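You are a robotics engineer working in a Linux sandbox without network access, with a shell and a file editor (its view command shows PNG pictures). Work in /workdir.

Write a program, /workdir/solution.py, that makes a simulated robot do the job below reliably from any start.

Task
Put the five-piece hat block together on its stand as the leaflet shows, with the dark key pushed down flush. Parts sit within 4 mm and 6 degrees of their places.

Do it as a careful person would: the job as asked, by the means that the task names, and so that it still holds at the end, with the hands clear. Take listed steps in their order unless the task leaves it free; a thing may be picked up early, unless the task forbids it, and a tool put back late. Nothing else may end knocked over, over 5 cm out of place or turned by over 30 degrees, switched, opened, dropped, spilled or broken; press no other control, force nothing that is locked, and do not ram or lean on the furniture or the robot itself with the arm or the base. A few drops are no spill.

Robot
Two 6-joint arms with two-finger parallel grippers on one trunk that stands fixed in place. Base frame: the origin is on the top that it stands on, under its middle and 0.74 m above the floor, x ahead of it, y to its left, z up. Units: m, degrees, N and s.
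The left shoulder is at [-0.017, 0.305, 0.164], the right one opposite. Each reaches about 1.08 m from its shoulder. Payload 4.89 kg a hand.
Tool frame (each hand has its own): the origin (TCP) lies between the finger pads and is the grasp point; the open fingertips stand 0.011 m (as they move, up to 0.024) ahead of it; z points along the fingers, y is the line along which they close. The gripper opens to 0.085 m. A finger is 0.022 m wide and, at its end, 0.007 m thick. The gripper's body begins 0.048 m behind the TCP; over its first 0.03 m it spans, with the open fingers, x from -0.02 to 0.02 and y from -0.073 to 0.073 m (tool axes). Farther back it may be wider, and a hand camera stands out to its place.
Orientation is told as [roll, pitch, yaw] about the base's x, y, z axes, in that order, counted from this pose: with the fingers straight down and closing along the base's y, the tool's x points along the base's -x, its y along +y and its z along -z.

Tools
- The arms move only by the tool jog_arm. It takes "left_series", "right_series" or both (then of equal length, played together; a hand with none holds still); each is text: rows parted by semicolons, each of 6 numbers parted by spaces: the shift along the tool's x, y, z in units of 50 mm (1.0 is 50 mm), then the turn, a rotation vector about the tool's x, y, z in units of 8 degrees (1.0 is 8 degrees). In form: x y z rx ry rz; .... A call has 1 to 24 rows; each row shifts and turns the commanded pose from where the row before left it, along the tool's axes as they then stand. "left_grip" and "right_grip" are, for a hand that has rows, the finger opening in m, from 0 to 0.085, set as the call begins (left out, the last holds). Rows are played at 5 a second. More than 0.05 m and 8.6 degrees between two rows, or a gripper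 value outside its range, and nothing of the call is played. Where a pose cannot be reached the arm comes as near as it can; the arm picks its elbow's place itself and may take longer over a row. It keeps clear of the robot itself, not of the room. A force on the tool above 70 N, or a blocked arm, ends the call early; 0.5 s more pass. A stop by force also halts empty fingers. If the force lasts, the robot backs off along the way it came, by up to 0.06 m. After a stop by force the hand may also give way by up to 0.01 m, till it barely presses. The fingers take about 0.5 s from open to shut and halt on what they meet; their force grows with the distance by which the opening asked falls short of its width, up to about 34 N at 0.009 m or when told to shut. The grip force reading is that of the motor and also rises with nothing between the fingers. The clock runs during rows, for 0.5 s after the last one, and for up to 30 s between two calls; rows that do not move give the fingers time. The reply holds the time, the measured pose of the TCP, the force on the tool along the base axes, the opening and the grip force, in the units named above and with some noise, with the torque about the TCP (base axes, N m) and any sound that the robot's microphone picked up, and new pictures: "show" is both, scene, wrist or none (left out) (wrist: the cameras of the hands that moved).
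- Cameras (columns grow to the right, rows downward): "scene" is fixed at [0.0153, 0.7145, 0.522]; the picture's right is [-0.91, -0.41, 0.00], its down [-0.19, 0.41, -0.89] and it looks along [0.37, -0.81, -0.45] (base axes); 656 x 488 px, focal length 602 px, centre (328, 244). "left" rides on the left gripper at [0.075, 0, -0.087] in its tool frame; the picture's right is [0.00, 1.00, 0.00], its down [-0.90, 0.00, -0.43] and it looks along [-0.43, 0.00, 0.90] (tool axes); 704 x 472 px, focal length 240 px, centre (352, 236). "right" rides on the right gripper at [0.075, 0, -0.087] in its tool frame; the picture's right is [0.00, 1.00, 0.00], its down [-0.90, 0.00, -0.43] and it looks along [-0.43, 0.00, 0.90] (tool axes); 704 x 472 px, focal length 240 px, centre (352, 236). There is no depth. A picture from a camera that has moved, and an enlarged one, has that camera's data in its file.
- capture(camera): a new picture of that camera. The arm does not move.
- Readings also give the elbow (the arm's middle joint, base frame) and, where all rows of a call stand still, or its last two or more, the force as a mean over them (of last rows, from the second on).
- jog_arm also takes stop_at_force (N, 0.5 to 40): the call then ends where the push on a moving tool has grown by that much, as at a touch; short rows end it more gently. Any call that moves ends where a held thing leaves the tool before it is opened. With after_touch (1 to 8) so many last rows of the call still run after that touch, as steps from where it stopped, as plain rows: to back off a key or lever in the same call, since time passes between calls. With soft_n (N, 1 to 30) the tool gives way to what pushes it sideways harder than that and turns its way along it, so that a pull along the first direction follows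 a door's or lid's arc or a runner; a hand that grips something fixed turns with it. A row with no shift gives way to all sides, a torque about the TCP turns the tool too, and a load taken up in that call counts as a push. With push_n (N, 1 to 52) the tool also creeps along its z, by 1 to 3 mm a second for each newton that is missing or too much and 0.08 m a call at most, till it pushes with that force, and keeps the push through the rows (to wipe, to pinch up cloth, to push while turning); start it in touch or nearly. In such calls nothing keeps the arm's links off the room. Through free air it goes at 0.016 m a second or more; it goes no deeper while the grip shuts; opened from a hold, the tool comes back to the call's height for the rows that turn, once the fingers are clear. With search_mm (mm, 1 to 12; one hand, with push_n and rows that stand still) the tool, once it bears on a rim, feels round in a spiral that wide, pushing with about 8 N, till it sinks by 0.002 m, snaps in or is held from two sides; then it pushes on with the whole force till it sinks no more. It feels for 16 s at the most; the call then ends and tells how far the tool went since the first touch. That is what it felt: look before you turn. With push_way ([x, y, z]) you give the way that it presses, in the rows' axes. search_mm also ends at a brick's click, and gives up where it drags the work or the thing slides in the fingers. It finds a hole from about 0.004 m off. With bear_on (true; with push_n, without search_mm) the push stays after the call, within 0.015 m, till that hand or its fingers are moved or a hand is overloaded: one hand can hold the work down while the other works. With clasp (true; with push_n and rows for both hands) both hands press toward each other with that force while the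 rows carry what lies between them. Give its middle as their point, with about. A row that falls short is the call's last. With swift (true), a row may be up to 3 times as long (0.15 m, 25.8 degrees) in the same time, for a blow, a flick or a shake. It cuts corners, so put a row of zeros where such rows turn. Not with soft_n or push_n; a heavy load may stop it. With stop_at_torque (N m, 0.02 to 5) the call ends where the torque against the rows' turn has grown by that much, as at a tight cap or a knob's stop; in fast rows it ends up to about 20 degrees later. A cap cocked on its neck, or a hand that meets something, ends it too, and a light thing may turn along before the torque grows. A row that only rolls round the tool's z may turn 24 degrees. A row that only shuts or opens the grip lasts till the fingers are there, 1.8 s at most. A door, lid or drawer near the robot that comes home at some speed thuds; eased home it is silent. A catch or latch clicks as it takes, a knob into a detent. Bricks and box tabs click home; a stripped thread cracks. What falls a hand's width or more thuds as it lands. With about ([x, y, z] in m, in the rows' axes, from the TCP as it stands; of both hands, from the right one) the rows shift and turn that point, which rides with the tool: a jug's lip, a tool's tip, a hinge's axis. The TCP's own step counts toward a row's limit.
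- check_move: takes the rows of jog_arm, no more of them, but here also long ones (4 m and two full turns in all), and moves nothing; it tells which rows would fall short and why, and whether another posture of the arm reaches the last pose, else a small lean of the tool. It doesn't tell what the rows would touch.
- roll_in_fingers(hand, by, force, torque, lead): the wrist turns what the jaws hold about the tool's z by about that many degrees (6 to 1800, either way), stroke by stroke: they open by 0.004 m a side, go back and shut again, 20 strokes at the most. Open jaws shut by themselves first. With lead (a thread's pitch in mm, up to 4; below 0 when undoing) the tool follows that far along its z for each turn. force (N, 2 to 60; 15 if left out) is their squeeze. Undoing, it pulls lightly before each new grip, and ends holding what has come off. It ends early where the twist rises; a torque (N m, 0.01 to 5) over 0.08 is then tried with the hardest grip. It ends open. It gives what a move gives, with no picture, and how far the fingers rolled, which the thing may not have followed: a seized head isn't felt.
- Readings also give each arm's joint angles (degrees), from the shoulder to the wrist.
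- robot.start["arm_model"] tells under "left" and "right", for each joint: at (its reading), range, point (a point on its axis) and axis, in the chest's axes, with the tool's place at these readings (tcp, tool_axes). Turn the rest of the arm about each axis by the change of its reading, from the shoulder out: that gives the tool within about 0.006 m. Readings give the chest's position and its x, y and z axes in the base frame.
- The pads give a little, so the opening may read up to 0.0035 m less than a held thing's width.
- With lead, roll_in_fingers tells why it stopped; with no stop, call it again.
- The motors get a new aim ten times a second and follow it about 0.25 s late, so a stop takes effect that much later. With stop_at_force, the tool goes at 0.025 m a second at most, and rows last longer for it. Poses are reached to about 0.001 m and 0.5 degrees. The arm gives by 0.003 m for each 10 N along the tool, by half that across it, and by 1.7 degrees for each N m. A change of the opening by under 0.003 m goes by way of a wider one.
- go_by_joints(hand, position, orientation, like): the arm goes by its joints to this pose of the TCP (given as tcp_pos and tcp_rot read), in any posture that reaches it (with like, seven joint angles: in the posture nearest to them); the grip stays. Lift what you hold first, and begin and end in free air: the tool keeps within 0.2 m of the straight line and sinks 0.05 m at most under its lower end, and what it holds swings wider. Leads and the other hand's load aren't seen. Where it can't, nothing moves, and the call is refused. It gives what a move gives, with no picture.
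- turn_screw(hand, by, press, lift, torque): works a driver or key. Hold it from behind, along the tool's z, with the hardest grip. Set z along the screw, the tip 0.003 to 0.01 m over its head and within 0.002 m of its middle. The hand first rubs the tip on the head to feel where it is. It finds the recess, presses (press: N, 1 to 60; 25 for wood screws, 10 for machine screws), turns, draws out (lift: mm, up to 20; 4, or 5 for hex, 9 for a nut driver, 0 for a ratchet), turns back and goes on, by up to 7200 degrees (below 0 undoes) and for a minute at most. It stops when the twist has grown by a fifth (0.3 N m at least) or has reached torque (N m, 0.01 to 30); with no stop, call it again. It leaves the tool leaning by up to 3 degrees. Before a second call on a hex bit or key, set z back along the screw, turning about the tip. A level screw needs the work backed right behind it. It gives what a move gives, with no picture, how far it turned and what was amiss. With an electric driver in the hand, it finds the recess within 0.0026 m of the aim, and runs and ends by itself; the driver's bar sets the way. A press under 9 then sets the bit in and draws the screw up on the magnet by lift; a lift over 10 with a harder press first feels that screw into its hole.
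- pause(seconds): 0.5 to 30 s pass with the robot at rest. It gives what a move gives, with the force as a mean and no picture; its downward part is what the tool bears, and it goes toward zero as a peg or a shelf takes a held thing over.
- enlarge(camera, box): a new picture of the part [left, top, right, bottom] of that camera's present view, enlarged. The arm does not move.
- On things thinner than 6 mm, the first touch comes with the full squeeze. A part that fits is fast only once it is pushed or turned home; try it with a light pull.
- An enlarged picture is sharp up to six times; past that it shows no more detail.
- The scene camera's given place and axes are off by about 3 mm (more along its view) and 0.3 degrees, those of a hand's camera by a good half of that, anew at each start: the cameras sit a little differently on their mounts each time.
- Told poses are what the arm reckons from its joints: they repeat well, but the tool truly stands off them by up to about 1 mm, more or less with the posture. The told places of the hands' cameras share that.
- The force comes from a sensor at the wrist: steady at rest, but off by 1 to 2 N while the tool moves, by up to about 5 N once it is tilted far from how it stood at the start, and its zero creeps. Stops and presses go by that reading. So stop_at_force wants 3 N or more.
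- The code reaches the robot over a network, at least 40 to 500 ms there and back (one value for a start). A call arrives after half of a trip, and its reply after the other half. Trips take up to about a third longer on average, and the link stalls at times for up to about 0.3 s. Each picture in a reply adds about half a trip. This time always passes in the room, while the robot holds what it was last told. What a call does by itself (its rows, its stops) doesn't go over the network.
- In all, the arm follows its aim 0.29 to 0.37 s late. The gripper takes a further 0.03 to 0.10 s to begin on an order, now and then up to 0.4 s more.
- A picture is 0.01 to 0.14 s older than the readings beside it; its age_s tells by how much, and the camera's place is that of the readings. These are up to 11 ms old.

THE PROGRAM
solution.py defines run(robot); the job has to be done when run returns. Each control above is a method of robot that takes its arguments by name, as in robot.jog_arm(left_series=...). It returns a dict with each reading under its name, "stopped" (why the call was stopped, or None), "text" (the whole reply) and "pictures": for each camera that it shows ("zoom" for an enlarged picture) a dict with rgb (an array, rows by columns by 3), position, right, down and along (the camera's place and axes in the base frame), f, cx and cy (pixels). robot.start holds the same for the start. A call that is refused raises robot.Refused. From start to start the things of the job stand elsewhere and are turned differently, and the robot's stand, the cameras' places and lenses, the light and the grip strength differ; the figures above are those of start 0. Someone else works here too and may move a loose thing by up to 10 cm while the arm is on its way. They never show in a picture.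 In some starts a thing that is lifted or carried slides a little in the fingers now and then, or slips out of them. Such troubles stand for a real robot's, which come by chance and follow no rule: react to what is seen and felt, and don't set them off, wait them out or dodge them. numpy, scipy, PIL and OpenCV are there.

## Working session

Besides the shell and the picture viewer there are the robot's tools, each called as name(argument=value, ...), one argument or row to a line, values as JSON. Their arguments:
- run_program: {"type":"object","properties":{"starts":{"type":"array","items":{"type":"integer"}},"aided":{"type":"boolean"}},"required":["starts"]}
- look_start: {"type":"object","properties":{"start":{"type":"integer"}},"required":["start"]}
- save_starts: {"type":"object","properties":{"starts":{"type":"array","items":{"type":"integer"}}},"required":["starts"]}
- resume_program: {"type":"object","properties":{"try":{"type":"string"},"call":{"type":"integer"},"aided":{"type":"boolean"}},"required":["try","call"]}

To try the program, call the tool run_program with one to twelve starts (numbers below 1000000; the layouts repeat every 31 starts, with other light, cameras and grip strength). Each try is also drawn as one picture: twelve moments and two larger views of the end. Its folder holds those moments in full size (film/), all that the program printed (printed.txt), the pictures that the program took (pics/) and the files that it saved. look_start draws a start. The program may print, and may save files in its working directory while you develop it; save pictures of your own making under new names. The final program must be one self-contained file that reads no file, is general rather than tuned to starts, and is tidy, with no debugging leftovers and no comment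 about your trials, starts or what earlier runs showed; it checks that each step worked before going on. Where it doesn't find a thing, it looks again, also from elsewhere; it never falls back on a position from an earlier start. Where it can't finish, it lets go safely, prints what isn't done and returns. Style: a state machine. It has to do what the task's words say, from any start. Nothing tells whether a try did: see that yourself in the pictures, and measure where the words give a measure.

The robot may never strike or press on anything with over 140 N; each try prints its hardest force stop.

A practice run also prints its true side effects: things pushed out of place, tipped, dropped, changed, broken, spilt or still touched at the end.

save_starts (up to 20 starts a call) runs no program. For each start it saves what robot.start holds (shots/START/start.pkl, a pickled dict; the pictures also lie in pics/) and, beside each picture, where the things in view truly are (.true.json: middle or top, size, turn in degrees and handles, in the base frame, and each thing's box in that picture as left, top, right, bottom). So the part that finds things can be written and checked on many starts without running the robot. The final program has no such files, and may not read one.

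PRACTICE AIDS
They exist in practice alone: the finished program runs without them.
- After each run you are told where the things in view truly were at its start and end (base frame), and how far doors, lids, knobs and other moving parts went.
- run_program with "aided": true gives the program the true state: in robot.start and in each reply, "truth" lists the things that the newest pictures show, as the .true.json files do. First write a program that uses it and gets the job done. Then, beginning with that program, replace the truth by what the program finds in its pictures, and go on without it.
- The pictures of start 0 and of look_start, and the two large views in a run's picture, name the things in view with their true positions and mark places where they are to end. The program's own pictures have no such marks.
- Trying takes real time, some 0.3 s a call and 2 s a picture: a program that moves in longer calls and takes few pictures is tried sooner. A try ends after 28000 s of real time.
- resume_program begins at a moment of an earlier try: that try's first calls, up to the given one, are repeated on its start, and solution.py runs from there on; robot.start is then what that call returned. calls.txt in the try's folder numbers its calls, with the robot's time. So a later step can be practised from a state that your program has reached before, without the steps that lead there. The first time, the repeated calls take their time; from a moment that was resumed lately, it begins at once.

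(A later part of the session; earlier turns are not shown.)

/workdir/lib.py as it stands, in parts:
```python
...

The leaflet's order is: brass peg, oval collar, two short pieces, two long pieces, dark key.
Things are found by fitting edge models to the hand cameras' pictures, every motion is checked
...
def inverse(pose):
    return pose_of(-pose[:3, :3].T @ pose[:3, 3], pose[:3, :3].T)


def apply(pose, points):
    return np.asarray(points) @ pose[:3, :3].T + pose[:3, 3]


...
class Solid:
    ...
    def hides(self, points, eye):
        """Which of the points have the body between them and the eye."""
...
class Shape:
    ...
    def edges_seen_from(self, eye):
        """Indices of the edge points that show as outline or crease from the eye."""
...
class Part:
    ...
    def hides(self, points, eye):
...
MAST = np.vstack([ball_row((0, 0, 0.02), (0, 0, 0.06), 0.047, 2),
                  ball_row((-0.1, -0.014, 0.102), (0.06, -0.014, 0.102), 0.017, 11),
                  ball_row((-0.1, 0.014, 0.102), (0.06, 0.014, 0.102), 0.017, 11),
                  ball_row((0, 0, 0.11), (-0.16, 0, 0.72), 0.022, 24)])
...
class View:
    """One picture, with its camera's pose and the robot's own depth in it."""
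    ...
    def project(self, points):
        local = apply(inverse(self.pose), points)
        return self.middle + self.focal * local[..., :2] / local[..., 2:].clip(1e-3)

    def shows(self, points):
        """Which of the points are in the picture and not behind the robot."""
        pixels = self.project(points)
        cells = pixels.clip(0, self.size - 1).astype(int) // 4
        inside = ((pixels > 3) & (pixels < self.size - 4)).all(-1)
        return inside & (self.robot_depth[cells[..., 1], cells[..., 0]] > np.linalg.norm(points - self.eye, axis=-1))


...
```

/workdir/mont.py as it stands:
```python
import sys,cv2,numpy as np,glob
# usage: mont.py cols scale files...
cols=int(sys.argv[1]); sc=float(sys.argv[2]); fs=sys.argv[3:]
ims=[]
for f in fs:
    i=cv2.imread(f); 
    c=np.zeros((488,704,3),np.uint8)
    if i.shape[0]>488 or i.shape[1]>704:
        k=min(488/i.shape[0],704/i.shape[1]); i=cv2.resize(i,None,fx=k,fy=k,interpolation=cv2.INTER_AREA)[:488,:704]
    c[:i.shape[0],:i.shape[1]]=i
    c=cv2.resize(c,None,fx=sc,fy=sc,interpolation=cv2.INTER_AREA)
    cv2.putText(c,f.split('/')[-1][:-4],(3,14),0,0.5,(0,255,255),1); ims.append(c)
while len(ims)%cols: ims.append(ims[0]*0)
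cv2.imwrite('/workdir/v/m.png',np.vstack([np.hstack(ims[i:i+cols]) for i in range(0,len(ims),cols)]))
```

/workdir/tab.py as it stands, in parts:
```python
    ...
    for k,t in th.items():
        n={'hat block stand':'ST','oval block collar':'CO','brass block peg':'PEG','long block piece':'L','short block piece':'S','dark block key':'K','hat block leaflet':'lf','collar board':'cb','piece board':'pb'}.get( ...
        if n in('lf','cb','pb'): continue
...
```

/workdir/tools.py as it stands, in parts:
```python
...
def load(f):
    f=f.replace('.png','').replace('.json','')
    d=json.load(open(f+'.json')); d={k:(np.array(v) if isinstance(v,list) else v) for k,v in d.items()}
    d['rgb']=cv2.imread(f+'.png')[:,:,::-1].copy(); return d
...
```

```bash
cd /workdir && ls runs runs/008_start4 runs/008_start4/pics | head -70 && python3 mont.py 4 0.62 $(ls runs/008_start4/pics/*.png | grep -v '000_[lr]')
```

```text
runs:
003_start6
004_start7
005_start27
006_start27
007_start6
008_start14
008_start20
008_start4
008_start6

runs/008_start4:
calls.txt
film
film.png
pics
printed.txt
solution.py
views.pkl

runs/008_start4/pics:
000_left.json
000_left.png
000_right.json
000_right.png
000_scene.json
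000_scene.png
006_left.json
006_left.png
009_right.json
009_right.png
013_left.json
013_left.png
017_right.json
017_right.png
021_left.json
021_left.png
025_right.json
025_right.png
028_left.json
028_left.png
032_right.json
032_right.png
036_left.json
036_left.png
040_right.json
040_right.png
```

View /workdir/v/m.png

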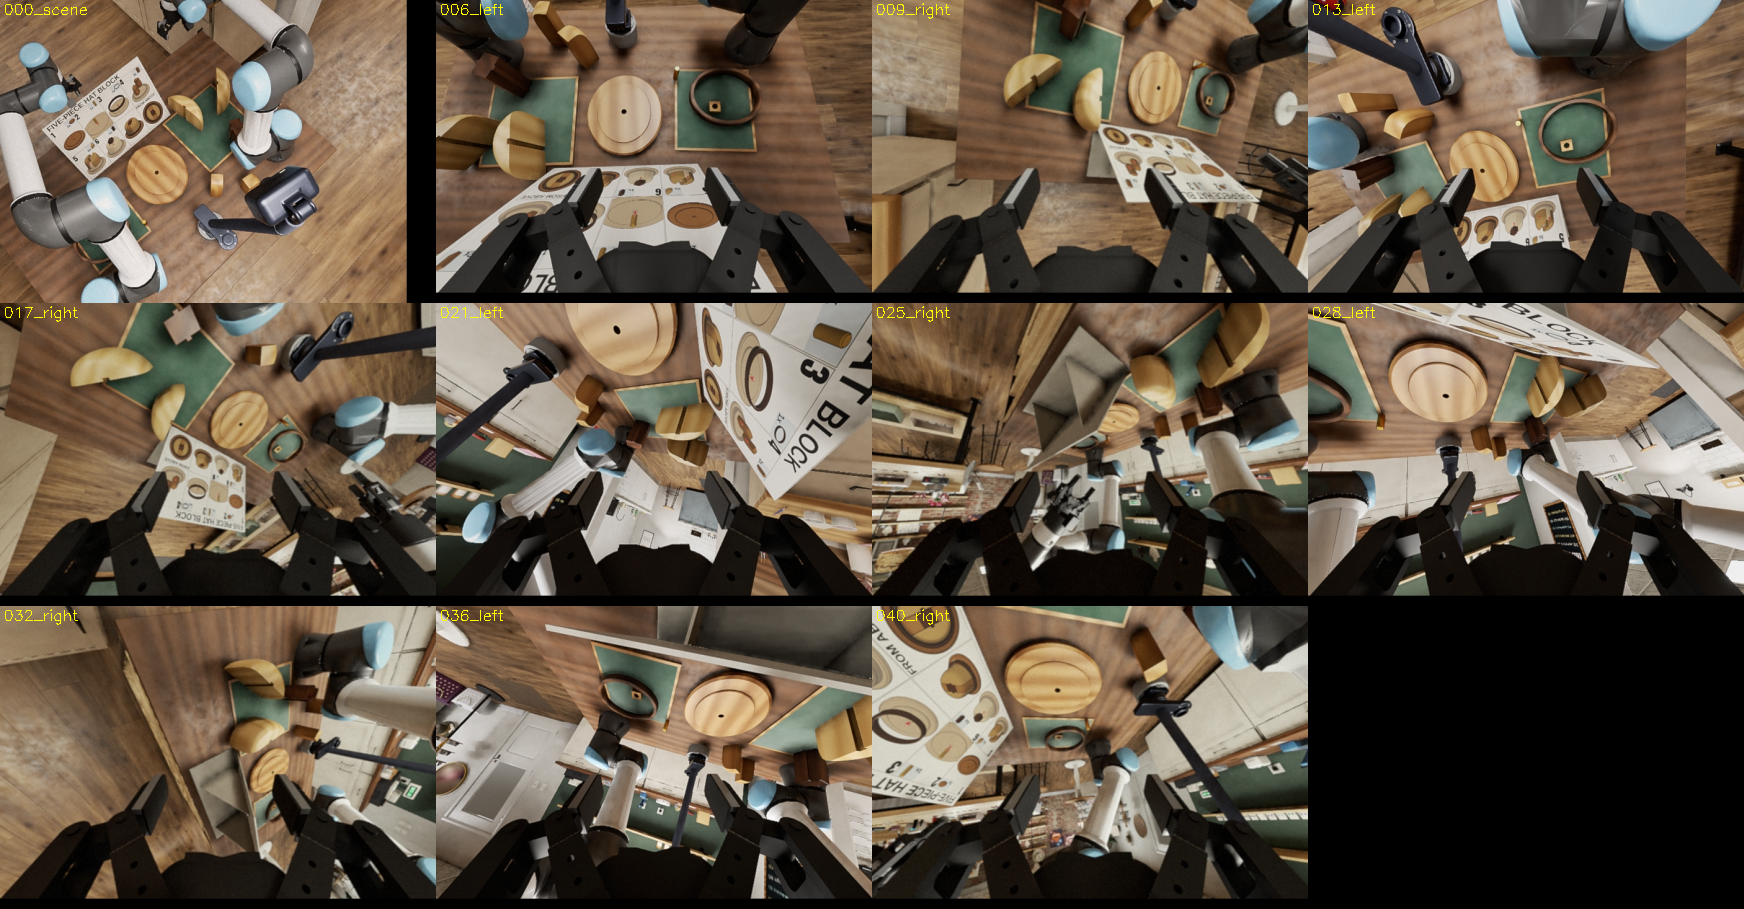

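```bash
cd /workdir && cat > m8.py <<'EOF'
import pickle,cv2,numpy as np
from lib import *
ims=[]
for s in range(31):
    d=pickle.load(open(f'shots/{s}/start.pkl','rb')); v=View(d['pictures']['scene'],MAST)
    p=v.project(np.array([[-0.14,0,0.66]]))[0]
    if 0<p[0]<656 and 0<p[1]<488:
        im=v.rgb[:,:,::-1].copy()
        for b in MAST:
            q=v.project(b[None,:3])[0]; cv2.circle(im,tuple(int(x) for x in q),int(v.focal*b[3]/np.linalg.norm(b[:3]-v.eye)),(0,255,255),1)
        cv2.imwrite(f'v/h{s}.png',im); ims.append(f'v/h{s}.png'); print(s,v.eye,p)
import os; os.system('python3 mont.py 3 0.9 '+' '.join(ims[:6]))
EOF
python3 m8.py
```

```text
4 [-0.1392  0.1753  1.4608] [427.2442202  368.58329684]
15 [-0.5952  1.0913  1.2554] [503.99096802 117.95723237]
22 [0.0231 0.2435 1.1104] [576.15668173 284.29784573]
30 [-0.0138  0.1085  1.1669] [485.23668068 466.03666221]
```

View /workdir/v/m.png

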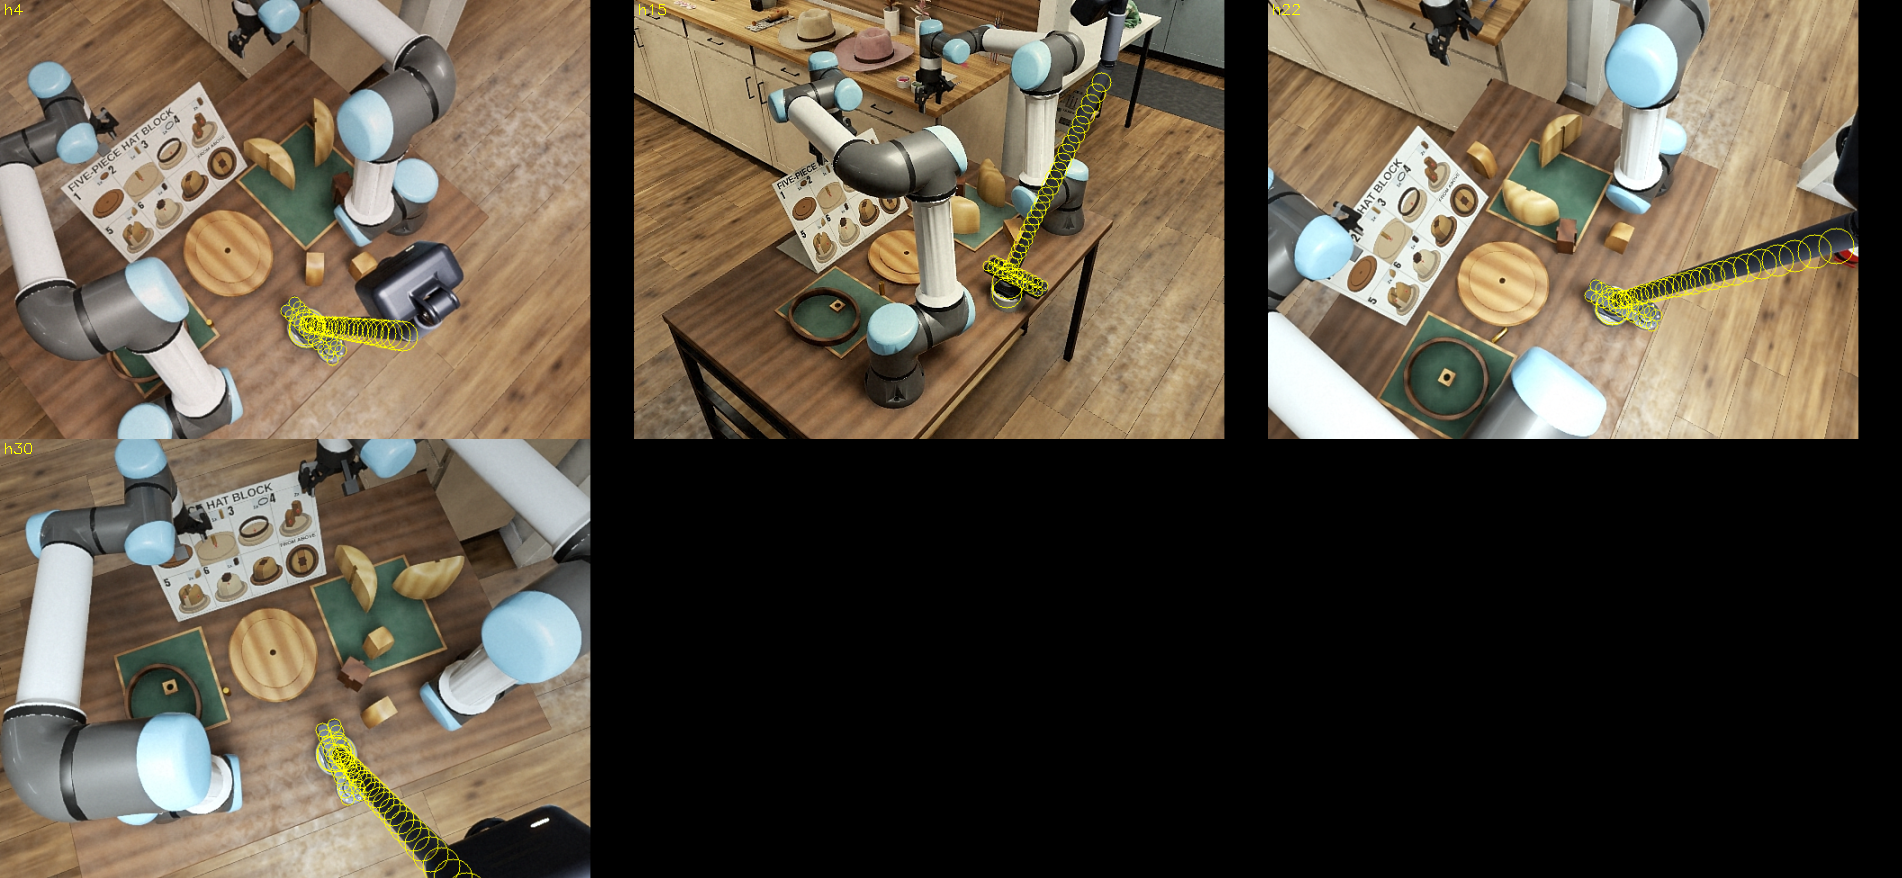

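```bash
cd /workdir && cat > ds.py <<'EOF'
"""survey datasets and truth"""
import pickle,json,glob,re,os,numpy as np,cv2
import lib
from lib import *
NAMES={'hat block stand':'stand','oval block collar':'collar','brass block peg':'peg','long block piece':'long piece','short block piece':'short piece','dark block key':'key','hat block leaflet':'leaflet','collar board':'collar board','block piece board':'piece board'}
EXTRA={1:[('key',None)],10:[('peg',None)],13:[('key',None)]}
def truth(s):
    th={}
    for c in ['scene','left','right']:
        for t in json.load(open(f'/workdir/shots/{s%31}/pics/000_{c}.true.json'))['things']:
            th[(t['name'],tuple(t['centre']))]=t
    return [dict(t,name=NAMES.get(t['name'],t['name'])) for t in th.values()]
def views(run,n=None):
    L=pickle.load(open(f'/workdir/runs/{run}/views.pkl','rb'))[:n]
    return [View(*x[:2]) for x in L]
def draw(views,parts,out='v/m.png',cols=3,scale=0.8,crop=None):
    ims=[]
    for v in views:
        im=cv2.resize(v.rgb[:,:,::-1],None,fx=2,fy=2,interpolation=cv2.INTER_CUBIC)
        for p in parts:
            if p.pose is None: continue
            k=p.shape.edges_seen_from(apply(inverse(p.pose),v.eye)); X=apply(p.pose,p.shape.points[k]); ok=v.shows(X)
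            for q in parts:
                if q is not p and q.pose is not None: ok&=~q.hides(X,v.eye)
            for u in v.project(X[ok])*2+0.5: cv2.circle(im,(int(u[0]*8),int(u[1]*8)),8,(255,255,0),-1,cv2.LINE_AA,3)
        if crop is not None:
            u=v.project(np.array([crop[:3]]))[0]*2; h=int(2*v.focal*crop[3]/np.linalg.norm(v.eye-crop[:3]))
            im=cv2.getRectSubPix(im,(int(h*3),int(h*2)),tuple(np.clip(u,0,1400).astype(float)))
        ims.append(cv2.resize(im,(int(704*scale),int(472*scale)),interpolation=cv2.INTER_AREA))
    while len(ims)%cols: ims.append(ims[0]*0)
    cv2.imwrite(out,np.vstack([np.hstack(ims[i:i+cols]) for i in range(0,len(ims),cols)]))
EOF
cat > m9.py <<'EOF'
from ds import *
# colour statistics at the true centres of things, over all survey views
for run in sorted(glob.glob('runs/008_*')):
    run=os.path.basename(run); s=int(run.split('start')[1]); V=views(run)
    print(run)
    T=truth(s)
    pts=[(t['name'],np.array(t['centre'])+( (0.1*np.cos(np.radians(t['yaw']+90)),0.1*np.sin(np.radians(t['yaw']+90)),0) if t['name']=='collar' else (0,0,0))) for t in T if t['name']!='leaflet']
    pts+=[('table',np.array(p)) for p in [(0.12,0.12,0),(0.48,0.4,0),(0.55,-0.45,0)]]
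    for n,c in pts:
        cs=[]
        for v in V:
            if v.shows(c[None])[0]:
                u=v.project(c[None])[0].round().astype(int); cs.append(cv2.blur(v.rgb,(3,3))[u[1],u[0]])
        print('  %-12s'%n,' '.join('%3d,%3d,%3d |'%tuple(x) for x in cs[:7]))
EOF
python3 m9.py | head -30
```

```text
008_start14
  stand         64, 41, 17 |  81, 53, 27 | 198,169,125 | 125,104, 78 | 234,199,138 | 204,185,153 | 240,210,161 |
  collar        54, 35, 22 |  84, 54, 33 | 114, 86, 65 |  83, 60, 47 |  79, 63, 49 |  74, 53, 37 |  37, 21, 16 |
  peg           94, 55,  9 | 148, 99, 33 | 102, 50,  9 | 122, 79, 37 |  93, 44,  4 | 114, 65, 12 | 118, 63, 11 |
  long piece   164,135, 79 | 112, 80, 38 | 210,191,142 | 163,131, 76 | 173,140, 80 | 173,136, 79 | 228,201,137 |
  short piece  196,162, 95 | 207,158, 85 | 209,180,120 | 191,158,109 | 227,195,131 | 242,238,230 | 246,221,178 |
  long piece   217,200,150 |  76, 47, 17 | 206,183,124 | 137, 95, 48 | 220,194,127 | 149,104, 53 | 211,184,122 |
  short piece  204,172,110 | 200,154, 84 |  92, 52, 17 | 100, 58, 20 |  84, 51, 17 |  92, 55, 17 |  94, 57, 20 |
  key           80, 49, 32 | 135,111, 94 |  86, 60, 47 | 104, 88, 80 | 148, 99, 72 | 127, 97, 80 | 216,187,121 |
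  collar board  23, 28, 18 |  25, 36, 25 | 204,179,131 | 110, 93, 62 | 190,160,111 | 150,121, 74 | 234,208,157 |
  piece board   78,111, 94 | 122,153,133 |  87,121,100 | 112,137,120 |  99,135,112 | 134,159,142 | 112,148,125 |
  table        154,129,108 | 189,160,135 | 167,137,110 | 167,138,113 | 185,151,120 | 172,140,114 | 178,148,119 |
  table        106, 82, 64 | 149,113, 87 | 126, 97, 74 | 119, 90, 70 | 130,102, 82 | 137,105, 80 |
  table         93, 68, 48 | 129, 95, 69 | 106, 79, 58 | 124,100, 82 | 103, 76, 54 | 126,104, 84 | 123, 94, 71 |
008_start20
  stand         94, 54, 20 | 108, 94, 78 | 211,179,130 | 198,168,114 | 196,162,107 | 217,202,180 | 194,169,128 |
  collar        62, 48, 35 |  69, 48, 35 |  56, 40, 28 | 124, 97, 80 |  44, 29, 20 |  60, 40, 27 |  19,  8,  4 |
  peg          100, 65, 35 | 142,104, 37 |  67, 42,  8 | 131, 97, 33 | 163,132, 62 | 156,118, 45 | 130, 99, 38 |
  long piece   155,120, 66 | 200,179,129 | 113, 81, 40 | 206,185,136 | 159,129, 77 | 134,102, 61 | 154,123, 74 |
  short piece  202,150, 87 | 141, 97, 48 | 190,151, 93 | 143, 99, 48 | 109, 70, 34 |  66, 36,  7 | 107, 69, 32 |
  long piece   233,200,152 | 195,165,101 | 231,221,197 | 184,151, 86 | 214,200,165 | 184,157,101 | 211,199,172 |
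  short piece  221,177,108 | 171,126, 66 | 200,165,105 | 156,117, 61 |  95, 59, 25 | 102, 66, 32 | 100, 62, 27 |
  key          147, 92, 65 |  45, 20,  8 | 194,182,174 |  60, 31, 14 | 156,111, 84 |  36, 15,  5 |  21,  5,  1 |
  piece board  145, 91, 65 |  28, 13,  5 |   5,  2,  1 | 216,198,146 | 141, 99, 77 |   6,  2,  1 | 144,128,106 |
  table        166,129,104 | 177,153,132 | 152,118, 91 | 181,159,139 | 142,109, 84 | 158,131,107 | 147,115, 90 |
  table        108, 74, 54 |  97, 72, 54 | 107, 79, 60 | 125, 96, 77 | 146,110, 86 |
  table        110, 74, 52 | 108, 84, 69 | 110, 82, 61 |  97, 70, 50 | 106, 85, 71 |  89, 66, 52 | 112, 92, 80 |
008_start4
  stand        154,118, 74 | 178,157,133 | 188,159,110 | 188,153,101 | 159,132, 87 | 209,186,154 | 207,173,117 |
  collar        94, 65, 50 |  92, 61, 41 |  57, 35, 20 |  92, 60, 44 |  56, 37, 22 |  50, 31, 18 |  66, 42, 24 |
```

```bash
cd /workdir && cat > m10.py <<'EOF'
from ds import *
ims=[]
for run,k in (('008_start4',1),('008_start4',4),('008_start14',2),('008_start20',1)):
    v=views(run)[k]
    root=cv2.GaussianBlur(np.sqrt(v.rgb.astype(np.float32)+4),(0,0),0.7)
    gx,gy=cv2.Sobel(root,-1,1,0,scale=1/8),cv2.Sobel(root,-1,0,1,scale=1/8)
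    c=np.dstack([(gx*gx-gy*gy).mean(2),(2*gx*gy).mean(2)]); m=np.linalg.norm(c,axis=2)
    print(np.percentile(np.sqrt(m[:270]),[10,25,50,75,90,97]).round(3))
    s=m**2/(m**2+0.22**4)
    rb=cv2.resize(np.isfinite(v.robot_depth).astype(np.uint8),(704,472),interpolation=cv2.INTER_NEAREST)
    im=np.dstack([s,s,np.maximum(s,rb*0.4)])*255
    ims.append(np.hstack([v.rgb[:330,:,::-1],im[:330].astype(np.uint8)]))
cv2.imwrite('v/m.png',np.vstack(ims))
EOF
python3 m10.py
```

```text
[0.037 0.065 0.116 0.218 0.513 1.181]
[0.036 0.063 0.115 0.225 0.607 1.233]
[0.027 0.051 0.107 0.209 0.539 1.179]
[0.045 0.078 0.139 0.247 0.527 1.137]
```

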